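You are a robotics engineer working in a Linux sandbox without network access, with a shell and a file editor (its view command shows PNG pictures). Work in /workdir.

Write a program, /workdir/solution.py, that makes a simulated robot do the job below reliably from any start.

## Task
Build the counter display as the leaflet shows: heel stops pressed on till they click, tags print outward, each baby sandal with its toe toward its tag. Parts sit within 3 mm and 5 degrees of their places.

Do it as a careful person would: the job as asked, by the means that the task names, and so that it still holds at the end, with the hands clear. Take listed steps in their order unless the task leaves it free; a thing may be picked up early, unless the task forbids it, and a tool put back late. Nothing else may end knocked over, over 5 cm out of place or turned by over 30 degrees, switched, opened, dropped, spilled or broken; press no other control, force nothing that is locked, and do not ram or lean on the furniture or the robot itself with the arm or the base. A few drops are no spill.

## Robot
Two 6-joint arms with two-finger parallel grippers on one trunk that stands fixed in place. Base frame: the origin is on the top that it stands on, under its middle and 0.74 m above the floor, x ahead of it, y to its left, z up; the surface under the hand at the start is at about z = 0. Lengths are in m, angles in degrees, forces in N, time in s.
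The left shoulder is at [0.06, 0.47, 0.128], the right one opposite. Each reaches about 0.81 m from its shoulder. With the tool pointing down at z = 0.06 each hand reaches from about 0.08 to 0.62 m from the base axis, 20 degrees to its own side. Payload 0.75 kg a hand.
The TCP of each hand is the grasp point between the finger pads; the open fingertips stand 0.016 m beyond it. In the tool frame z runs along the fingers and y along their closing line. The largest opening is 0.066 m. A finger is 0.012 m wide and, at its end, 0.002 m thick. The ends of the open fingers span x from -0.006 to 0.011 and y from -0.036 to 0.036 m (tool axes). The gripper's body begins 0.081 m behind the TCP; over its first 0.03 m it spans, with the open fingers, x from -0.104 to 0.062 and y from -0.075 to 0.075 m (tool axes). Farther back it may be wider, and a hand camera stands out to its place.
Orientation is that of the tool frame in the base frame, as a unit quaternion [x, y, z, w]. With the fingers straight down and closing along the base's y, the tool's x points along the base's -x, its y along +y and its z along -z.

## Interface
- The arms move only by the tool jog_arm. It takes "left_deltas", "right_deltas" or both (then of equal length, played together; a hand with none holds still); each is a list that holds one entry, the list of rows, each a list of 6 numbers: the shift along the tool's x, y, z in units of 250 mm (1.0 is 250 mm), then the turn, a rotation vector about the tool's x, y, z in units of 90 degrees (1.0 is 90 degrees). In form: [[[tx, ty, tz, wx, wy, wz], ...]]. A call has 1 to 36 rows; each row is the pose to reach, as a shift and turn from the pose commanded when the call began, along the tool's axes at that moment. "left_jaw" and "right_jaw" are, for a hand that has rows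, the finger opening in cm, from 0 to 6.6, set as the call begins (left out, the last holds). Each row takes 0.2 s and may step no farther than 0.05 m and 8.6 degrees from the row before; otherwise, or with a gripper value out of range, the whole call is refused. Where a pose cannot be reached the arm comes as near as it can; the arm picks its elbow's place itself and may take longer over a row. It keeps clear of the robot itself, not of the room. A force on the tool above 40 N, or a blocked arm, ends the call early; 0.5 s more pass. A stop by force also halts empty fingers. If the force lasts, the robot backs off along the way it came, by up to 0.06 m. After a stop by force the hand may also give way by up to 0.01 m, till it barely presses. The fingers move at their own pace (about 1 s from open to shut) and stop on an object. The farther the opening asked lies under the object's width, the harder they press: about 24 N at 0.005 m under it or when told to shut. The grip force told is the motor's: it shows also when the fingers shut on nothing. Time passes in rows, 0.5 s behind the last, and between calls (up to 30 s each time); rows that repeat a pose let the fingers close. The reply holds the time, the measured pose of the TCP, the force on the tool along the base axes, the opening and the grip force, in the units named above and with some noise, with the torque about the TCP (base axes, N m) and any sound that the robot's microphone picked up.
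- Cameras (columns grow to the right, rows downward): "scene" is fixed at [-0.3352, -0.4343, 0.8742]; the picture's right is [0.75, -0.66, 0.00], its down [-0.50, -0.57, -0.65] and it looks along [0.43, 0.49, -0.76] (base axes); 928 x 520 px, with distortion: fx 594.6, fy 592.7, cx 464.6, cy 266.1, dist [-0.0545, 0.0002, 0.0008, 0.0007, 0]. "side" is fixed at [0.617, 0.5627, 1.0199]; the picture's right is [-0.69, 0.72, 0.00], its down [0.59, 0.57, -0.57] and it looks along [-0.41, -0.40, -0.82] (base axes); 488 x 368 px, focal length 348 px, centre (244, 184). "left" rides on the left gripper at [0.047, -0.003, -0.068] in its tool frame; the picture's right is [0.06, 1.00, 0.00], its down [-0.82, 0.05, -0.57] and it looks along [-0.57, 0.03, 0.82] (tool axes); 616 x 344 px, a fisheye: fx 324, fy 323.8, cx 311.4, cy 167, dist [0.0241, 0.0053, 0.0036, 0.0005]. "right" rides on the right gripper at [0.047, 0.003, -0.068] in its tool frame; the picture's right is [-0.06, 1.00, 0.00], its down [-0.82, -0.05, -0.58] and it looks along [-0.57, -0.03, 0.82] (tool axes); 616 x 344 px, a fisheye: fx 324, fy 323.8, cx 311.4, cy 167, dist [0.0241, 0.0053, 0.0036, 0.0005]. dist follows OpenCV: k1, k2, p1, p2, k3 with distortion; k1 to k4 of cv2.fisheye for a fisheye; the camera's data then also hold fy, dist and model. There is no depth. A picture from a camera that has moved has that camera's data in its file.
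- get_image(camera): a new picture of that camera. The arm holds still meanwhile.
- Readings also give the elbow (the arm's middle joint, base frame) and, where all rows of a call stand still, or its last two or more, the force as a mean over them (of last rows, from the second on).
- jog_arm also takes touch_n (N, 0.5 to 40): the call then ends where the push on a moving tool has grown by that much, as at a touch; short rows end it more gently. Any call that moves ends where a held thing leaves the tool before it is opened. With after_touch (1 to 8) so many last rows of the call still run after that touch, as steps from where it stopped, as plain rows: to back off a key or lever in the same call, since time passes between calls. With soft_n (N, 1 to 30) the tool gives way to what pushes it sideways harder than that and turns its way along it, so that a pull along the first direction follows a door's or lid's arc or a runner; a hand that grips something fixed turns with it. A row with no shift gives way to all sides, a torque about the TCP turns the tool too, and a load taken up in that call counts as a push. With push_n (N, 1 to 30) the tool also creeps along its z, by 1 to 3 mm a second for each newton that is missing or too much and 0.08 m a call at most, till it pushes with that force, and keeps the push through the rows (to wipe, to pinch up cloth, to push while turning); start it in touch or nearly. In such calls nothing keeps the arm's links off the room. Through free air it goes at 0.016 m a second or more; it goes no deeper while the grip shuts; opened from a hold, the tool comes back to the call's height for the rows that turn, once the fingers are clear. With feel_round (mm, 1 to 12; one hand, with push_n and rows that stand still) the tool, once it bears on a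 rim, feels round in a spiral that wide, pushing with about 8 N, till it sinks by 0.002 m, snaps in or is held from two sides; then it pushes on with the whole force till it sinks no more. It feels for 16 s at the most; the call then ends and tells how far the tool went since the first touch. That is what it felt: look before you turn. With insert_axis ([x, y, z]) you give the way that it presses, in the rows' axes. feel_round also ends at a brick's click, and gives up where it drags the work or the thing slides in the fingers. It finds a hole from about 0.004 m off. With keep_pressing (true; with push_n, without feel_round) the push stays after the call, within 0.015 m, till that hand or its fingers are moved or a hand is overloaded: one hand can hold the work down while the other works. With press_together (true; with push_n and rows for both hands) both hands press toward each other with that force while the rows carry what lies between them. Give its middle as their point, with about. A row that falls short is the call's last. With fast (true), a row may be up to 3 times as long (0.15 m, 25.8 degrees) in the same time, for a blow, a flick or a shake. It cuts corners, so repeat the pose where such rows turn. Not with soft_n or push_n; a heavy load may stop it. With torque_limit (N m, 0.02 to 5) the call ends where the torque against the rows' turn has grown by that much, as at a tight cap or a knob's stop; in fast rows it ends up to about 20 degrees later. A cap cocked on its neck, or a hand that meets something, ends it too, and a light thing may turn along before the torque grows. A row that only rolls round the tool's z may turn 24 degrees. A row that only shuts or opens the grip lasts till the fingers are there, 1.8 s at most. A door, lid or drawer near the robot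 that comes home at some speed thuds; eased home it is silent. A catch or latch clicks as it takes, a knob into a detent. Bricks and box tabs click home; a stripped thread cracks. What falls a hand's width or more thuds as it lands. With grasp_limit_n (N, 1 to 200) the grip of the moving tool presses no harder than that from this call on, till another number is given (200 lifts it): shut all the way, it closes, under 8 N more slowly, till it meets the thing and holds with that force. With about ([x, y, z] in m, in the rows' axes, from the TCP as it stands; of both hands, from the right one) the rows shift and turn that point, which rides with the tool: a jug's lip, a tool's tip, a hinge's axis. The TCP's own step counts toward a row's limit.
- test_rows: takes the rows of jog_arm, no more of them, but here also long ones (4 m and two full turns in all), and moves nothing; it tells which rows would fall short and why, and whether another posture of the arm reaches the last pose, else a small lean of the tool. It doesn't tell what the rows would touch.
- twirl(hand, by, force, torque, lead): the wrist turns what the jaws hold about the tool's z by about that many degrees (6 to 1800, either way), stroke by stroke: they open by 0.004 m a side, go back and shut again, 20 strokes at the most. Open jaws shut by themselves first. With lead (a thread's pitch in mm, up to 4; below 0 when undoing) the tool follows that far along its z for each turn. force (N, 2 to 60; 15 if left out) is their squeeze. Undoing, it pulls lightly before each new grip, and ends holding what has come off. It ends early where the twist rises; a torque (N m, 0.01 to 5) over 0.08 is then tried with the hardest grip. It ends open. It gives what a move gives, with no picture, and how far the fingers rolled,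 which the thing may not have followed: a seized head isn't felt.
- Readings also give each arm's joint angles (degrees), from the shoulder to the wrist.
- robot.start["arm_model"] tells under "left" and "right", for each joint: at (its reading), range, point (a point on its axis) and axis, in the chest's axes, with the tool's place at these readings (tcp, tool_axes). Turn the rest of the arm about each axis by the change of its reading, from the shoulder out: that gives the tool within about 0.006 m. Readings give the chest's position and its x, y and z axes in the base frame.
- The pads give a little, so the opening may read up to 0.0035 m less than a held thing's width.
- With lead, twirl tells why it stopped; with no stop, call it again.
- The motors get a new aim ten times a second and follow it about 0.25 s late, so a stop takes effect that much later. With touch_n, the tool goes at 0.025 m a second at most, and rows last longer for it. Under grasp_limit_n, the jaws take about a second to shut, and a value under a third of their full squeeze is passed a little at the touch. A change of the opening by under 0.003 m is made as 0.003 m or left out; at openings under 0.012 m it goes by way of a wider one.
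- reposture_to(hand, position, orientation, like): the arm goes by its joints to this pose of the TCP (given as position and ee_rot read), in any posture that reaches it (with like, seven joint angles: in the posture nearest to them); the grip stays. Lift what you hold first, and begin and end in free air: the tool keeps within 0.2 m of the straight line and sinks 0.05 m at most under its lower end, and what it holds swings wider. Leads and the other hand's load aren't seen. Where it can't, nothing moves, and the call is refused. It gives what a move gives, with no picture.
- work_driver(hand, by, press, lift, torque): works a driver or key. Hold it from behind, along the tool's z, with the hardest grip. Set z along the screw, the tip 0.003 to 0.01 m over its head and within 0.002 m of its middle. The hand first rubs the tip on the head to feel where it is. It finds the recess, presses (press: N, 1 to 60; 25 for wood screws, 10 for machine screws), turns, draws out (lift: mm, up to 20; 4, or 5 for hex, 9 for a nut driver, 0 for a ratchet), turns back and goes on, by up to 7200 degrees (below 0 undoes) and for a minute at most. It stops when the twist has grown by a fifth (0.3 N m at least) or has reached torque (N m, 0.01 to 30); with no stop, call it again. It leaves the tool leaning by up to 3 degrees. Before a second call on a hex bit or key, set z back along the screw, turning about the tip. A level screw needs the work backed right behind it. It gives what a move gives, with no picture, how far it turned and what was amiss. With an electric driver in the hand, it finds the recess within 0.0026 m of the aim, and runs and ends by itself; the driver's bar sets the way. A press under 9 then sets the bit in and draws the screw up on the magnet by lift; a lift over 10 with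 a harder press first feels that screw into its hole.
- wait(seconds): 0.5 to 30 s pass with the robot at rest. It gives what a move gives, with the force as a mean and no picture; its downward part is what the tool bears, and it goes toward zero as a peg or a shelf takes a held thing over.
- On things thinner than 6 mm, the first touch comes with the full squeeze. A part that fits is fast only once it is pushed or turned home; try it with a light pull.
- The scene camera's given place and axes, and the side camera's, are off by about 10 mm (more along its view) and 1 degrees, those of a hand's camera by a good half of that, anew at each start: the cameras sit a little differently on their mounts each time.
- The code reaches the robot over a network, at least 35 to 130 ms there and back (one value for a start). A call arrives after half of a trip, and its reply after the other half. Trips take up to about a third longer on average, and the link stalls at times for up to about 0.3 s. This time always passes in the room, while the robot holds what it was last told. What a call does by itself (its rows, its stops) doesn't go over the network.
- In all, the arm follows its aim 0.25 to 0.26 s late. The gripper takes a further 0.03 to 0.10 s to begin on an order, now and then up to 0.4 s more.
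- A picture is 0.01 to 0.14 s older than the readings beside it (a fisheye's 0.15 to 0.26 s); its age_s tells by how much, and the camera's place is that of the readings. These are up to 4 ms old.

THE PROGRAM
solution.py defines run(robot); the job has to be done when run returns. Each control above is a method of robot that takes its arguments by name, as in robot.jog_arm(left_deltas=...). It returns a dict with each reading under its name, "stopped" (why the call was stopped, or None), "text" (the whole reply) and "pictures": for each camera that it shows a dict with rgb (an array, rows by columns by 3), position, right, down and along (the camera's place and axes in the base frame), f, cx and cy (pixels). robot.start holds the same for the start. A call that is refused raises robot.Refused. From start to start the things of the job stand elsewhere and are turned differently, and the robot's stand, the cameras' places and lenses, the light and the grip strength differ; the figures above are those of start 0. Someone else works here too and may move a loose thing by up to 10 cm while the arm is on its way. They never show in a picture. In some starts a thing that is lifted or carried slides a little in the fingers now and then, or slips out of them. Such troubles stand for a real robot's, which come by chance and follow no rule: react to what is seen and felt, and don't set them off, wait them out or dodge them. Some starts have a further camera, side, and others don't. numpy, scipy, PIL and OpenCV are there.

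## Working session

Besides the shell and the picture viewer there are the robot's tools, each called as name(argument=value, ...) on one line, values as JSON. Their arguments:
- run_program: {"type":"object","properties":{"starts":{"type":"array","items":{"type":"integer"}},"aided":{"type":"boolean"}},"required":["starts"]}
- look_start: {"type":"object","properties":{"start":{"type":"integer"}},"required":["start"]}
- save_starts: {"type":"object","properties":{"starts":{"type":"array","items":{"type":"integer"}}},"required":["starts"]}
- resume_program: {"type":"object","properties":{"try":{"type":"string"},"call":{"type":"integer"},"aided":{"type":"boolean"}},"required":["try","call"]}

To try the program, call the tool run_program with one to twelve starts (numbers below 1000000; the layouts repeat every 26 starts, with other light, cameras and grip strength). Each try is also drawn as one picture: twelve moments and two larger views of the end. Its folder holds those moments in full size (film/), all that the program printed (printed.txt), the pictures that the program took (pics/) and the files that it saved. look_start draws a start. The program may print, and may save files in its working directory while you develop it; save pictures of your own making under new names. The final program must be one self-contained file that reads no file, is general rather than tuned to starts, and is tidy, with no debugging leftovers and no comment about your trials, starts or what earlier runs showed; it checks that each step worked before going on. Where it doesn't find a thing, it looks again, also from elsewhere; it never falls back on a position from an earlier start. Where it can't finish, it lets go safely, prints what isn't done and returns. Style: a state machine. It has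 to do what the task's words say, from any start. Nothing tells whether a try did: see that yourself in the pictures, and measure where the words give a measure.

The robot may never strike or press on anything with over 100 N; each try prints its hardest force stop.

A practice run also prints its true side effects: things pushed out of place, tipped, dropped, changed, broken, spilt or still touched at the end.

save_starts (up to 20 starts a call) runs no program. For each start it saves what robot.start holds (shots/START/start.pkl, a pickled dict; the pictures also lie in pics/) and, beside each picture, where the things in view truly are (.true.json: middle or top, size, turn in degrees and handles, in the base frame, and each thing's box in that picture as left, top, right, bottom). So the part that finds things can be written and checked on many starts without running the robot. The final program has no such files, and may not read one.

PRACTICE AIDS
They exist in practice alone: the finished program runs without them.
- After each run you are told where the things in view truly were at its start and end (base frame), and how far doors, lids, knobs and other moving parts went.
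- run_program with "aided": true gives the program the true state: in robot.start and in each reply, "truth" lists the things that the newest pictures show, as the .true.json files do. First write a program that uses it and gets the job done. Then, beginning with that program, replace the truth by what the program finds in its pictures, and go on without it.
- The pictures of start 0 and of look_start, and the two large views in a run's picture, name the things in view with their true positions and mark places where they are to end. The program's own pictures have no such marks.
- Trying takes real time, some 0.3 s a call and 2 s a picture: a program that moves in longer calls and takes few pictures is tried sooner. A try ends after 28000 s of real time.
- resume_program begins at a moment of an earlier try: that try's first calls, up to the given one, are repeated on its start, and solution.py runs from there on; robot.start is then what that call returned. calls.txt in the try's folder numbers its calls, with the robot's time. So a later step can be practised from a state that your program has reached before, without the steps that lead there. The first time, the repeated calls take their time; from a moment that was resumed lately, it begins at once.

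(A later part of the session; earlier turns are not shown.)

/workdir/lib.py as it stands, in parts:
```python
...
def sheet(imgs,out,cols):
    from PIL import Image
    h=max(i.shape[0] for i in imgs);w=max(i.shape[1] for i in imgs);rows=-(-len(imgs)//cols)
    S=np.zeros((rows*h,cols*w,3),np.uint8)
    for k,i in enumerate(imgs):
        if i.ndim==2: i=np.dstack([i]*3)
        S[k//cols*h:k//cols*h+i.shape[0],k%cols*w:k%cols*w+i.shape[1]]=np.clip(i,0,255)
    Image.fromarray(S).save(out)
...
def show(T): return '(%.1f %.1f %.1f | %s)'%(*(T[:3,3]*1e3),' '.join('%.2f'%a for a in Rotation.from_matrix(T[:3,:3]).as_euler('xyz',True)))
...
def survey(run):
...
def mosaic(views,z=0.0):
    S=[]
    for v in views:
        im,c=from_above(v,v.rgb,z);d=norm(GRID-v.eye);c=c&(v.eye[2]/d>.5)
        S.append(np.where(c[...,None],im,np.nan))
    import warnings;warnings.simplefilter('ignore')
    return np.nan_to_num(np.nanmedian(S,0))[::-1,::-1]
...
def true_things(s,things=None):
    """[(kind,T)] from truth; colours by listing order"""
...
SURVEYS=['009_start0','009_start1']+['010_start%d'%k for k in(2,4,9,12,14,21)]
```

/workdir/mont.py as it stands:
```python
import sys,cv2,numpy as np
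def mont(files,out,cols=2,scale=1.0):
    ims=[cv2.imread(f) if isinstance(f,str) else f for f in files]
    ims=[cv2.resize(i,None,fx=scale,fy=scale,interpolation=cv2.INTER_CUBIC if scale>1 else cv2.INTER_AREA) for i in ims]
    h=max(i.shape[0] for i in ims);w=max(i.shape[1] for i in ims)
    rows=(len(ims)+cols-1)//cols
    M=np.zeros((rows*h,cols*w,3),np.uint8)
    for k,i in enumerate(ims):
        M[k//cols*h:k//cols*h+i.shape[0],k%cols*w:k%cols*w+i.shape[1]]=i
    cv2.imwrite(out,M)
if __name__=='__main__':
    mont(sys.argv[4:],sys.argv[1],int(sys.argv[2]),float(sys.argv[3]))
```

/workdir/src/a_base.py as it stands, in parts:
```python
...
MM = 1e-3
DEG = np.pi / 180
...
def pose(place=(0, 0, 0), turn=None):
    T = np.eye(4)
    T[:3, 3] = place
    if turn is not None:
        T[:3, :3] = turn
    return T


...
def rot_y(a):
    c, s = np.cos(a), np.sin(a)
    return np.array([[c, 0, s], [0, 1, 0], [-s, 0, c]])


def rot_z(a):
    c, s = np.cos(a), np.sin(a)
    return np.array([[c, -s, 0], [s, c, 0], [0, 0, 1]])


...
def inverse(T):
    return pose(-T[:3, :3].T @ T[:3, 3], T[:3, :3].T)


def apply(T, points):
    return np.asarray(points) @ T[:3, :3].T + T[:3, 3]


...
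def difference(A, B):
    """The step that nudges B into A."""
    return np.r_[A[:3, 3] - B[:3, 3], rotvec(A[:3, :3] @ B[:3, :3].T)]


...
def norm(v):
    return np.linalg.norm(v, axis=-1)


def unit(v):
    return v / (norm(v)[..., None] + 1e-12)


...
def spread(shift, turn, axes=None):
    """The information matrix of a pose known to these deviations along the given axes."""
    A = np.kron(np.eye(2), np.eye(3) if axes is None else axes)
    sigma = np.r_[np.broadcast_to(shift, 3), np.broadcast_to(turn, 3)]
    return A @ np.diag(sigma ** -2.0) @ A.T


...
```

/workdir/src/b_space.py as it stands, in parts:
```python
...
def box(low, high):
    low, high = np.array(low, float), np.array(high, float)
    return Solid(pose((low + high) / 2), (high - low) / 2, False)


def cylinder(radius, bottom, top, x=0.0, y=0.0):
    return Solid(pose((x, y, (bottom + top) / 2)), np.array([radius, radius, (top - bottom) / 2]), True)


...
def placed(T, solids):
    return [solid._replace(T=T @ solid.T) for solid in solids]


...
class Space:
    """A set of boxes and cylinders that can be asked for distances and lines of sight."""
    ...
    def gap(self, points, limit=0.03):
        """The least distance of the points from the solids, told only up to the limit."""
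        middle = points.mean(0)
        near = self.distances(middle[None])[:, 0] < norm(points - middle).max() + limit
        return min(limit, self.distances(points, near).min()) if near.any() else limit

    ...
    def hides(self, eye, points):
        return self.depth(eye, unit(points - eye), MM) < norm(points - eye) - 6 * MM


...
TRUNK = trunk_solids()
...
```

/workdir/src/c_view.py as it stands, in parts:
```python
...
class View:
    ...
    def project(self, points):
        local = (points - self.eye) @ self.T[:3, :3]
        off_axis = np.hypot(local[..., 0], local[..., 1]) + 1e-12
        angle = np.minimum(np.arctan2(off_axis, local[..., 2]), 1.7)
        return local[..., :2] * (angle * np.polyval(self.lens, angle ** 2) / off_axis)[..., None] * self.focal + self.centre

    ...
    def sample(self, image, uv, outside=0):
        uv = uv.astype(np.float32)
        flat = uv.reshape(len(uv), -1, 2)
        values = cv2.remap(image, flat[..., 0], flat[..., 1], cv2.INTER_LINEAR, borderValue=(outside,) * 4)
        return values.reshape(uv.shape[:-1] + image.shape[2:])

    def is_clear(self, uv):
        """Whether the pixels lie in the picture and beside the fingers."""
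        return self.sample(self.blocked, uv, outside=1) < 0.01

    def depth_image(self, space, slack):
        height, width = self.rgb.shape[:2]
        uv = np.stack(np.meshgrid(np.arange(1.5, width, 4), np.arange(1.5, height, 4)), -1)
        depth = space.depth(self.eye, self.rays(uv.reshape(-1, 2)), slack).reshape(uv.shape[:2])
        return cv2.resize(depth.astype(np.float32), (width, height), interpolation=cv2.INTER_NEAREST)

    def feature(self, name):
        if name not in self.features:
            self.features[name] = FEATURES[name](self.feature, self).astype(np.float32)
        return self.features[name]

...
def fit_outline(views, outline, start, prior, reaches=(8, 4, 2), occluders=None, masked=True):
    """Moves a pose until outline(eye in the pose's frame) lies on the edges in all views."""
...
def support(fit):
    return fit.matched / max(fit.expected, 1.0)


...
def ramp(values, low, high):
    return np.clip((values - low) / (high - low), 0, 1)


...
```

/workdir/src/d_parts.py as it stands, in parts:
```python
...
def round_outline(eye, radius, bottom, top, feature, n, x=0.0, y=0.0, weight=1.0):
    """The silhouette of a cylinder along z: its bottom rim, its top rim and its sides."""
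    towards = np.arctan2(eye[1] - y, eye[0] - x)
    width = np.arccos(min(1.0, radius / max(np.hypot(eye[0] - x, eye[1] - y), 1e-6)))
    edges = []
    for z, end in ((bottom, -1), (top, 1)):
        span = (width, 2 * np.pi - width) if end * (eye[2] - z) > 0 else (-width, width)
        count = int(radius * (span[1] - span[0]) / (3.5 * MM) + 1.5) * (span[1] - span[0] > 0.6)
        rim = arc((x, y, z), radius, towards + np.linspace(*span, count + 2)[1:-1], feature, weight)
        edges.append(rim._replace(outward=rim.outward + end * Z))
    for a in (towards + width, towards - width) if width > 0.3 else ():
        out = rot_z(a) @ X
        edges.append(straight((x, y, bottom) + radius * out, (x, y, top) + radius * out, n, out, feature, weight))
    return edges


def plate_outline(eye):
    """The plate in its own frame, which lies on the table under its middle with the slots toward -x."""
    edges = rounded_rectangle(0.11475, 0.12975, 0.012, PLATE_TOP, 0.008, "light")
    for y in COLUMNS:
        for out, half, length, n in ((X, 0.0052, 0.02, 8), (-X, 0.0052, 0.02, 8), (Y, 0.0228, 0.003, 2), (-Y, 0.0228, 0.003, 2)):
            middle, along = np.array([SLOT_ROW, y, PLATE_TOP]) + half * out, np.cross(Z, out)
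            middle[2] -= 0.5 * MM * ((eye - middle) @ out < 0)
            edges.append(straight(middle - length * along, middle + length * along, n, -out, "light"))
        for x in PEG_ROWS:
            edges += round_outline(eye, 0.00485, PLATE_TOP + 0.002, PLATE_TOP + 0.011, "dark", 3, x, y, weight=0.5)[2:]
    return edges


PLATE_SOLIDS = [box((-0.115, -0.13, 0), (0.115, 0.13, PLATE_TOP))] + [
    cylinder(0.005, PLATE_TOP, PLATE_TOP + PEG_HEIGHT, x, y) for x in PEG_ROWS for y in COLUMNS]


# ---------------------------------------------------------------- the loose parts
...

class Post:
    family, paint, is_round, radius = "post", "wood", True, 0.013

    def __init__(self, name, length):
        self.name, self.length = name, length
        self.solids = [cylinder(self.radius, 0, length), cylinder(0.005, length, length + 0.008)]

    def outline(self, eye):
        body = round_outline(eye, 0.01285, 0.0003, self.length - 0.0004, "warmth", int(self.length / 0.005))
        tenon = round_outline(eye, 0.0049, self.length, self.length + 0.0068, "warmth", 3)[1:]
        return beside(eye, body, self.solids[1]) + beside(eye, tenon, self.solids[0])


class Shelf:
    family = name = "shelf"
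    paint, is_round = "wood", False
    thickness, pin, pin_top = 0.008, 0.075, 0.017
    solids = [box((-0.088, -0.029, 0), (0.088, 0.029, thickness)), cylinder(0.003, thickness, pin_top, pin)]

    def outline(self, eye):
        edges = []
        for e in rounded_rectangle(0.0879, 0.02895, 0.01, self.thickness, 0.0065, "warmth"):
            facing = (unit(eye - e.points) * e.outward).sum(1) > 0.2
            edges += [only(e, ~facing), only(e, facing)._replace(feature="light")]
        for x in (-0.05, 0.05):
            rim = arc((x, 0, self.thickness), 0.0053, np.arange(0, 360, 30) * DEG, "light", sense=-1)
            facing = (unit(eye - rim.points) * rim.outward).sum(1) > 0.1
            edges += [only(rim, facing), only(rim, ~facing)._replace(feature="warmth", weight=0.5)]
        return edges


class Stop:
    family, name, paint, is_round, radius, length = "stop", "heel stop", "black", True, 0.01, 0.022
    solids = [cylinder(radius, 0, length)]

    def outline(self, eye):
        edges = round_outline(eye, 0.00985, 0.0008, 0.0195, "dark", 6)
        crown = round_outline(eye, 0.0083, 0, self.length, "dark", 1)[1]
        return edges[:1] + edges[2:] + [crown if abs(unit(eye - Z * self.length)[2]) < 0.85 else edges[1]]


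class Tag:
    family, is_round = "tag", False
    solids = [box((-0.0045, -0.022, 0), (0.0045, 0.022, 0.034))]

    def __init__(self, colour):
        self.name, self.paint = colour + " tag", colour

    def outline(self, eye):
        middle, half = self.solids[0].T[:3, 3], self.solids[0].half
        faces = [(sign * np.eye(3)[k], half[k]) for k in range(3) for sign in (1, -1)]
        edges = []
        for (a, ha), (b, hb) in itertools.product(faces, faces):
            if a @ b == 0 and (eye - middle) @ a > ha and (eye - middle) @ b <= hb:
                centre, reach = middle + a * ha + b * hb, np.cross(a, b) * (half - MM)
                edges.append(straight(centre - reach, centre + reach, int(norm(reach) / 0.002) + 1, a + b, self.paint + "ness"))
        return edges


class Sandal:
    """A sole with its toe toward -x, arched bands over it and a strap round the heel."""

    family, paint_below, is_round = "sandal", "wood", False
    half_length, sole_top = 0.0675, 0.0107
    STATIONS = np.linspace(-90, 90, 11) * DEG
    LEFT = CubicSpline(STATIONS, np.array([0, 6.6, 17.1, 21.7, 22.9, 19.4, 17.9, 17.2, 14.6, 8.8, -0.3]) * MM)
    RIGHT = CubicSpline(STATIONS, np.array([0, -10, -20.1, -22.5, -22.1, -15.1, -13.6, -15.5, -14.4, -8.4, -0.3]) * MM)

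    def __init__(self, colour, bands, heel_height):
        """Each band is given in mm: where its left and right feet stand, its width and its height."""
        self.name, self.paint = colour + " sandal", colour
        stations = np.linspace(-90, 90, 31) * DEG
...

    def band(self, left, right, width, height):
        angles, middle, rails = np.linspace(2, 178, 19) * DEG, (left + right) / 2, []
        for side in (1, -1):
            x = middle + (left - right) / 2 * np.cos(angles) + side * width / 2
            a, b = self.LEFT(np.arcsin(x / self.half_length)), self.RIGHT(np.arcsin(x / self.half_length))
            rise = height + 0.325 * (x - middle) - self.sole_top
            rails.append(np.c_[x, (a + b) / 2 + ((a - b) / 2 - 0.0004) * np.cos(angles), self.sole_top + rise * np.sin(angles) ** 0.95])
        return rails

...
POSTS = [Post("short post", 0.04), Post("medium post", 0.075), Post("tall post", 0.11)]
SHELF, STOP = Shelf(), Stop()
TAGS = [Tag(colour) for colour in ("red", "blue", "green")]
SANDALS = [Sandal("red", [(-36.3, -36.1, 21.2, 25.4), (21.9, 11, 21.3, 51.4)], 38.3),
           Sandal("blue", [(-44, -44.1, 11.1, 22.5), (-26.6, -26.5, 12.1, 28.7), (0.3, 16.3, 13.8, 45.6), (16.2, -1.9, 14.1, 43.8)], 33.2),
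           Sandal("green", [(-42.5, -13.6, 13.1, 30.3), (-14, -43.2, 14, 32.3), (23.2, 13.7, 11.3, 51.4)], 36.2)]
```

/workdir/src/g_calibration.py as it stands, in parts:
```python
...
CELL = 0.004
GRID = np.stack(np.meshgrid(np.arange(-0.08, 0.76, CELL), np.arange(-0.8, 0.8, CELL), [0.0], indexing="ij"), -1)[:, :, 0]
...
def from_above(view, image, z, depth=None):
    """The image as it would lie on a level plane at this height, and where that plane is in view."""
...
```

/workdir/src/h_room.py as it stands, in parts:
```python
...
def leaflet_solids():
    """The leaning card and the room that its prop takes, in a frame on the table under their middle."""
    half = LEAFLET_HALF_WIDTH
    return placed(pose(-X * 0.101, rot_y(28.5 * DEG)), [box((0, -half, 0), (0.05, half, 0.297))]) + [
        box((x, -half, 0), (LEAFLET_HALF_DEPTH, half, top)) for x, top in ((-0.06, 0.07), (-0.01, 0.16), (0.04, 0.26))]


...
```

View /workdir/v/a.png

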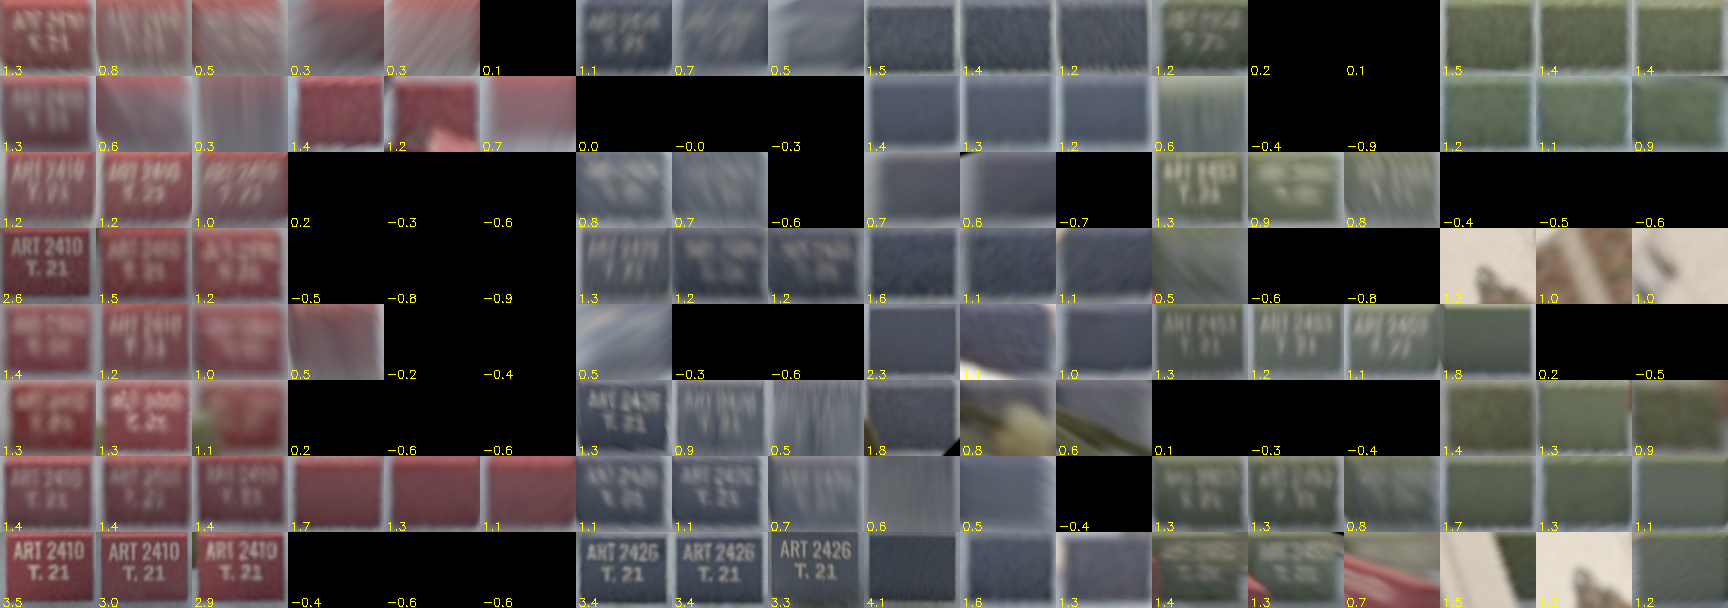

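```bash
cd /workdir && python3 - <<'E'
s=open('/workdir/src/d_parts.py').read()
s=s.replace('''class Post:
    family, paint, is_round, radius = "post", "wood", True, 0.013

    def __init__(self, name, length):
        self.name, self.length = name, length
        self.solids = [cylinder(self.radius, 0, length), cylinder(0.005, length, length + 0.008)]
''','''class Kind:
    """What all kinds of part share. A rest is a pose in which the part can lie on the table."""

    is_round, has_mark, least_support = False, False, 0.6
    rests = [pose()]

    def paints(self):
        return [self.paint] * len(self.solids)


class Post(Kind):
    family, paint, is_round, radius = "post", "wood", True, 0.013

    def __init__(self, name, length):
        self.name, self.length = name, length
        self.solids = [cylinder(self.radius, 0, length), cylinder(0.005, length, length + 0.008)]
        self.rests = [pose(), pose((-length / 2, 0, self.radius), rot_y(90 * DEG))]
''')
s=s.replace('''class Shelf:
    family = name = "shelf"
    paint, is_round = "wood", False
''','''class Shelf(Kind):
    family, name, paint, has_mark = "shelf", "shelf", "wood", True
''')
s=s.replace('''        return edges


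class Stop:
''','''        return edges

    def mark(self, view, T, occluders):
        """Evidence that the pin stands at the end where this pose has it."""
        evidence = 0.0
        for end in (1, -1):
            head = apply(T, [(end * self.pin, 0, self.pin_top - MM)])
            ray = unit(head[0] - view.eye) @ T[:3, :3]
            behind = np.array([end * self.pin, 0]) + ray[:2] * (self.pin_top - self.thickness) / max(-ray[2], 0.1)
            patch = view.project(head + MM * np.array([(0, 0, 0), X, -X, Y, -Y]) @ T[:3, :3].T)
            if np.all(abs(behind) < (0.084, 0.024)) and view.is_clear(patch).all() and not occluders.hides(view.eye, head)[0]:
                grey = 1 - 2 * ramp(view.sample(view.feature("warmth"), patch).min(), 0.4, 0.65)
                evidence += end * grey * min(2.0, (0.3 / norm(head[0] - view.eye)) ** 2)
        return evidence


class Stop(Kind):
''')
s=s.replace('''    solids = [cylinder(radius, 0, length)]
''','''    solids = [cylinder(radius, 0, length)]
    rests = [pose(), pose((-length / 2, 0, radius), rot_y(90 * DEG))]
''')
s=s.replace('''class Tag:
    family, is_round = "tag", False
    solids = [box((-0.0045, -0.022, 0), (0.0045, 0.022, 0.034))]
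''','''class Tag(Kind):
    """A small slab with its print toward -x."""

    family, has_mark = "tag", True
    solids = [box((-0.0045, -0.022, 0), (0.0045, 0.022, 0.034))]
    rests = [pose(), pose((-0.017, 0, 0.0045), rot_y(90 * DEG))]
''')
s=s.replace('''        return edges


class Sandal:
''','''        return edges

    def mark(self, view, T, occluders):
        """Evidence that the print is on the face where this pose has it."""
        towards = apply(inverse(T), view.eye) - Z * 0.017
        sharpness, face = abs(unit(towards)[0]) / norm(towards), np.sign(towards[0])
        y, z = (axis.ravel() for axis in np.meshgrid(np.arange(-17, 18), np.arange(5, 30)))
        points = apply(T, np.c_[np.full(len(y), face * 4.5), y, z] * MM)
        uv = view.project(points)
        clear = view.is_clear(uv) & ~occluders.hides(view.eye, points)
        if sharpness < 0.7 or clear.mean() < 0.7:
            return 0.0
        text = (z >= 23) | ((z >= 13) & (abs(y) <= 11))
        terms = np.c_[text, np.ones(len(y)), y, z][clear]
        brighter = np.linalg.lstsq(terms, view.sample(view.feature("lightness"), uv)[clear], rcond=None)[0][0]
        return face * (1 - 2 * ramp(brighter, 0.02, 0.1)) * min(2.0, sharpness ** 2 / 2)


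class Sandal(Kind):
''')
s=s.replace('''    family, paint_below, is_round = "sandal", "wood", False
''','''    family, least_support = "sandal", 0.45
''')
s=s.replace('''    def band(self''','''    def paints(self):
        return ["wood"] * 2 + [self.paint] * 3

    def band(self''')
open('/workdir/src/d_parts.py','w').write(s)
E
cat > src/i_finding.py <<'E'
# ---------------------------------------------------------------- finding the parts

LEVELS = (0.007, 0.016, 0.028)
PAINTS = ("wood", "red", "green", "blue", "black")
ROUGHLY_ON_TABLE = spread([8 * MM, 8 * MM, 0.7 * MM], np.array([0.1, 0.1, 10]) * DEG)


class Thing:
    """A part and where it is believed to be. Its seat is its place in the display, once it is there."""

    def __init__(self, kind, T):
        self.kind, self.T, self.seat, self.evidence = kind, T, None, 0.0

    def solids(self):
        return placed(self.T, self.kind.solids)

    def middle(self):
        return apply(self.T, self.kind.solids[0].T[:3, 3]) if self.kind.family != "sandal" else apply(self.T, Z * 0.02)

    def weigh_mark(self, view, occluders):
        """Adds what a view tells about the part's front and back; tells whether that turned it round."""
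        if self.kind.has_mark:
            self.evidence += self.kind.mark(view, self.T, occluders)
        turned = self.evidence < 0
        if turned:
            self.T, self.evidence = self.T @ pose(turn=rot_z(np.pi)), -self.evidence
        return turned


def space_of(things, more=()):
    return Space([solid for thing in things for solid in thing.solids()] + list(more))


def body_points(kind):
    """Points well inside a part's solids that show its main paint."""
    corners = np.array(list(itertools.product((-0.5, 0.5), (-0.5, 0.5), (-0.7, -0.25, 0.25, 0.7))))
    if kind.family == "sandal":
        return np.vstack([((a + b) / 2)[4:-4] for a, b in kind.ribbons[:-3]])
    return apply(kind.solids[0].T, corners * kind.solids[0].half)


def paint_share(kind, T, views, occluders):
    """How much of a part at this pose shows its paint, and how much of it is in view."""
    points, painted, seen = apply(T, body_points(kind)), 0.0, 0
    for view in views:
        uv = view.project(points)
        clear = view.is_clear(uv) & ~(occluders + view.robot_shape).hides(view.eye, points)
        painted, seen = painted + view.sample(view.feature(kind.paint), uv)[clear].sum(), seen + clear.sum()
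    return painted / max(seen, 1), seen / len(points)


def best_views(views, place, occluders, count):
    """The views that show a place nearest and least hidden."""
    points, ranks = place + 0.02 * np.array([X, -X, Y, -Y, Z]), []
    for view in views:
        clear = view.is_clear(view.project(points))
        if clear.any():
            clear &= ~(occluders + view.robot_shape).hides(view.eye, points)
        ranks.append(clear.mean() ** 2 / norm(place - view.eye))
    return [views[k] for k in np.argsort(ranks)[::-1][:count] if ranks[k] > 0.3]


class PaintMaps:
    """For each paint and level over the table, the share of the views that see this paint there."""

    def __init__(self, views, hiding):
        self.maps = np.zeros((len(LEVELS),) + GRID.shape[:2] + (len(PAINTS),), np.float32)
        self.weight = np.zeros((len(LEVELS),) + GRID.shape[:2], np.float32)
        for view in views:
            depth = view.depth_image(hiding + view.robot_shape, 2 * MM)
            distance = norm(GRID - view.eye)
            worth = (view.eye[2] > 0.3 * distance) / np.maximum(distance, 0.2) ** 2
            paints = np.dstack([view.feature(paint) for paint in PAINTS])
            for k, z in enumerate(LEVELS):
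                image, clear = from_above(view, paints, z, depth)
                self.maps[k] += image * (clear * worth)[..., None]
                self.weight[k] += clear * worth
        self.maps /= self.weight[..., None] + 1e-6
        self.weight = (self.weight > 0).astype(np.float32)

    def guesses(self, kind, rest, count):
        """The poses at which a part in this rest fits the maps best."""
        size = int(max(norm(apply(rest @ s.T, s.half * [1, 1, k])[:2]) for s in kind.solids for k in (1, -1)) / CELL) + 6
        cells = np.stack(np.meshgrid(*[np.arange(-size, size + 1) * CELL] * 2, [0.0], indexing="ij"), -1).reshape(-1, 3)
        upright = rest[2, 2] > 0.9
        yaws = [0.0] if kind.is_round and upright else np.arange(0, 180 if kind.has_mark and upright else 360, 10) * DEG
        scores = []
        for yaw in yaws:
            space = Space(placed(pose(turn=rot_z(yaw)) @ rest, kind.solids))
            terms = {1: [0, 0], -1: [0, 0]}
            for k, z in enumerate(LEVELS):
                distances = space.distances(cells + Z * z)
                for paint in set(kind.paints()):
                    inside = ramp(distances[np.array(kind.paints()) == paint].min(0), 1.5 * MM, -1.5 * MM)
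                    ring = ramp(abs(distances.min(0) - 0.009), 0.006, 0.003)
                    for sign, kernel in ((1, inside), (-1, ring)) if inside.sum() > 2 else ():
                        kernel = kernel.reshape(2 * size + 1, -1).astype(np.float32)
                        terms[sign][0] += cv2.filter2D(self.maps[k, ..., PAINTS.index(paint)], -1, kernel)
                        terms[sign][1] += 0.8 * cv2.filter2D(self.weight[k], -1, kernel) + 0.2 * kernel.sum()
            scores.append(sum(sign * total / area for sign, (total, area) in terms.items()))
        best, turn = np.max(scores, 0), np.argmax(scores, 0)
        peaks = np.argwhere((best >= cv2.dilate(best, np.ones((5, 5)))) & (best > 0.12))
        peaks = sorted(map(tuple, peaks), key=lambda at: -best[at])[:count]
        return [pose(GRID[at], rot_z(yaws[turn[at]])) @ rest for at in peaks]


def merit(kind, fit):
    return (fit.matched - kind.least_support * fit.expected) / (fit.expected + 15)


def find_parts(views, wanted, known, fixed, fallen=False):
    """Seeks parts of the wanted kinds (a list with repeats) among the known things and fixed solids."""
    found, wanted = [], list(wanted)
    maps = PaintMaps(views, space_of(known, fixed))
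    for family in ("shelf", "sandal", "post", "tag", "stop"):
        occluders, options = space_of(known + found, fixed), []
        for kind in dict.fromkeys(kind for kind in wanted if kind.family == family):
            count = 16 if family == "post" else 3 + 2 * wanted.count(kind)
            for T in (T for rest in kind.rests[:None if fallen else 1] for T in maps.guesses(kind, rest, count)):
                for start in [T] + [T @ pose(turn=rot_z(np.pi))] * (family == "sandal"):
                    thing = Thing(kind, start)
                    near = best_views(views, thing.middle(), occluders, 5)
                    if near and occluders.gap(apply(start, body_points(kind))) > -2 * MM and paint_share(kind, start, near, occluders)[0] > 0.3:
                        thing.T = fit_outline(near, kind.outline, start, ROUGHLY_ON_TABLE, (8, 5, 3, 2), occluders).T
                        options.append((thing, near))
        while options:
            occluders, rated = space_of(known + found, fixed), []
            for thing, near in options:
                if thing.kind in wanted and occluders.gap(apply(thing.T, body_points(thing.kind))) > 0:
                    fit = fit_outline(near, thing.kind.outline, thing.T, ROUGHLY_ON_TABLE, (2,), occluders)
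                    thing.T, painted = fit.T, paint_share(thing.kind, fit.T, near, occluders)[0]
                    rated.append((merit(thing.kind, fit) * (painted > 0.55), thing, near))
            rated.sort(key=lambda entry: -entry[0])
            if not rated or rated[0][0] <= 0:
                break
            _, thing, near = rated[0]
            thing.merit = rated[0][0]
            found.append(thing)
            wanted.remove(thing.kind)
            options = [entry[1:] for entry in rated[1:]]
    for thing in found:
        occluders = space_of([other for other in known + found if other is not thing], fixed)
        for view in views:
            thing.weigh_mark(view, occluders + view.robot_shape)
    return found


E
cat > t3.py <<'E'
exec(open('lib.py').read())
ALL=POSTS*2+[SHELF,STOP]*3+TAGS+SANDALS
for run in (SURVEYS if len(sys.argv)<2 else sys.argv[1:]):
    views,arms,extra=survey(run);t0=time.time()
    fixed=placed(extra['plate'],PLATE_SOLIDS[:1])+TRUNK+(placed(extra['leaflet'],leaflet_solids()) if extra.get('leaflet') is not None else [])
    found=find_parts(views,ALL,[],fixed)
    tt=true_things(int(run.split('start')[1]));out=[]
    for th in found:
        k=th.kind;d=min((difference(th.T,T) for k2,T in tt if k2 is k),key=lambda d:norm(d[:3]))
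        bad=norm(d[:3])>.01 and k is not STOP or (not k.is_round and abs(d[5])>3*DEG)
        out.append('%s%s %.2f%s'%('!!' if bad else '',k.name[:3]+k.family[:2],th.merit,'/%.1f'%th.evidence if k.has_mark else ''))
    print(run,len(found),'%.0fs'%(time.time()-t0),' '.join(out))
E
time python3 t3.py
```

```text
009_start0 18 14s shesh 0.34/5.7 shesh 0.32/8.9 shesh 0.31/4.3 gresa 0.33 blusa 0.26 redsa 0.26 shopo 0.35 shopo 0.33 talpo 0.32 talpo 0.32 medpo 0.30 medpo 0.33 redta 0.36/1.0 greta 0.30/7.0 bluta 0.17/5.2 heest 0.35 heest 0.34 heest 0.31
009_start1 17 13s shesh 0.35/9.1 shesh 0.20/3.7 shesh 0.06/1.9 gresa 0.29 redsa 0.27 blusa 0.14 medpo 0.33 medpo 0.33 talpo 0.29 shopo 0.28 talpo 0.21 shopo 0.17 greta 0.26/1.2 redta 0.24/1.6 bluta 0.23/3.0 heest 0.22 heest 0.22
010_start2 18 15s shesh 0.35/11.1 shesh 0.34/7.2 shesh 0.32/7.8 redsa 0.33 gresa 0.27 blusa 0.27 shopo 0.35 medpo 0.33 medpo 0.33 shopo 0.29 talpo 0.18 talpo 0.19 bluta 0.36/0.6 greta 0.35/2.5 redta 0.35/2.1 heest 0.36 heest 0.36 heest 0.35
010_start4 17 16s shesh 0.33/8.4 shesh 0.32/8.3 shesh 0.32/6.7 gresa 0.36 redsa 0.30 blusa 0.14 shopo 0.37 medpo 0.32 talpo 0.30 medpo 0.28 shopo 0.29 talpo 0.28 bluta 0.35/4.9 redta 0.28/6.7 greta 0.28/0.5 heest 0.34 heest 0.32
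010_start9 18 16s shesh 0.36/10.3 shesh 0.33/7.7 shesh 0.33/4.7 gresa 0.33 redsa 0.31 blusa 0.29 talpo 0.37 shopo 0.36 talpo 0.30 shopo 0.30 medpo 0.29 medpo 0.28 greta 0.37/4.0 redta 0.32/2.4 bluta 0.30/4.9 heest 0.35 heest 0.36 heest 0.32
010_start12 18 15s shesh 0.35/7.3 shesh 0.34/8.3 shesh 0.33/6.6 redsa 0.37 gresa 0.32 blusa 0.18 shopo 0.35 medpo 0.33 talpo 0.31 talpo 0.31 medpo 0.35 shopo 0.29 greta 0.34/3.8 redta 0.33/3.7 bluta 0.02/1.1 heest 0.36 heest 0.34 heest 0.33
010_start14 18 15s shesh 0.36/8.7 shesh 0.36/9.0 shesh 0.35/10.2 gresa 0.36 redsa 0.35 blusa 0.23 shopo 0.33 talpo 0.31 medpo 0.36 shopo 0.30 talpo 0.29 medpo 0.25 greta 0.37/5.6 redta 0.29/5.7 bluta 0.29/1.1 heest 0.33 heest 0.32 heest 0.20
010_start21 18 15s shesh 0.37/9.9 shesh 0.35/6.9 shesh 0.33/6.4 redsa 0.36 gresa 0.32 blusa 0.29 shopo 0.34 shopo 0.33 talpo 0.32 medpo 0.21 medpo 0.22 talpo 0.13 redta 0.37/6.3 greta 0.35/2.7 bluta 0.18/1.6 heest 0.36 heest 0.36 heest 0.35
real	2m2.926s
user	2m0.922s
sys	0m0.511s
```

```bash
cd /workdir && cat > t2.py <<'E'
exec(open('lib.py').read())
ims=[]
for run in('009_start1','010_start4'):
    views,arms,extra=survey(run)
    fixed=placed(extra['plate'],PLATE_SOLIDS[:1])+TRUNK+(placed(extra['leaflet'],leaflet_solids()) if extra.get('leaflet') is not None else [])
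    m=PaintMaps(views,Space(fixed));occ=Space(fixed)
    for T in m.guesses(STOP,pose(),6):
        near=best_views(views,T[:3,3]+Z*.011,occ,5);f=fit_outline(near,STOP.outline,T,ROUGHLY_ON_TABLE,(8,5,3,2),occ) if near else None
        print(run,show(T),len(near),f and (round(support(f),2),round(f.expected)),paint_share(STOP,f.T if f else T,near,occ),occ.gap(apply(T,body_points(STOP))))
    ims+=[cv2.resize(m.maps[1,::-1,::-1,4]*255,None,fx=2.2,fy=2.2),cv2.resize(mosaic(views).astype(np.float32),None,fx=2.2,fy=2.2)]
sheet(ims,'v/a.png',2)
E
time python3 t2.py
```

```text
009_start1 (460.0 -320.0 0.0 | 0.00 0.00 0.00) 5 (np.float64(0.81), 137) (np.float64(0.8329370816548666), np.float64(4.5)) 0.03
009_start1 (388.0 -196.0 0.0 | 0.00 0.00 0.00) 5 (np.float64(0.86), 156) (np.float64(0.7881052970886231), np.float64(5.0)) 0.03
009_start1 (164.0 24.0 0.0 | 0.00 0.00 0.00) 5 (np.float64(0.21), 58) (np.float64(0.0), np.float64(0.25)) -0.00781822910068064
009_start1 (172.0 -116.0 0.0 | 0.00 0.00 0.00) 5 (np.float64(0.87), 158) (np.float64(0.5131752014160156), np.float64(5.0)) 0.03
009_start1 (260.0 280.0 0.0 | 0.00 0.00 0.00) 5 (np.float64(0.16), 55) (np.float64(0.0), np.float64(0.25)) -0.0069458779309957835
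009_start1 (200.0 24.0 0.0 | 0.00 0.00 0.00) 5 (np.float64(0.2), 109) (np.float64(0.4149716010460487), np.float64(4.0625)) -0.0075609811980087566
010_start4 (500.0 -232.0 0.0 | 0.00 0.00 0.00) 5 (np.float64(0.99), 156) (np.float64(0.6919386386871338), np.float64(5.0)) 0.03
010_start4 (488.0 -276.0 0.0 | 0.00 0.00 0.00) 5 (np.float64(0.99), 156) (np.float64(0.6284373283386231), np.float64(5.0)) 0.03
010_start4 (736.0 -228.0 0.0 | 0.00 0.00 0.00) 2 (np.float64(0.37), 62) (np.float64(0.5026602745056152), np.float64(2.0)) 0.005000000000000199
010_start4 (396.0 124.0 0.0 | 0.00 0.00 0.00) 5 (np.float64(0.2), 76) (np.float64(0.4042202493418818), np.float64(2.875)) -0.007384811941853808
010_start4 (232.0 124.0 0.0 | 0.00 0.00 0.00) 5 (np.float64(0.12), 82) (np.float64(0.24352397521336874), np.float64(1.5)) -0.007369241569422147
010_start4 (236.0 -408.0 0.0 | 0.00 0.00 0.00) 5 (np.float64(0.99), 156) (np.float64(0.478420352935791), np.float64(5.0)) 0.03
real	0m8.335s
user	0m7.921s
sys	0m0.581s
```

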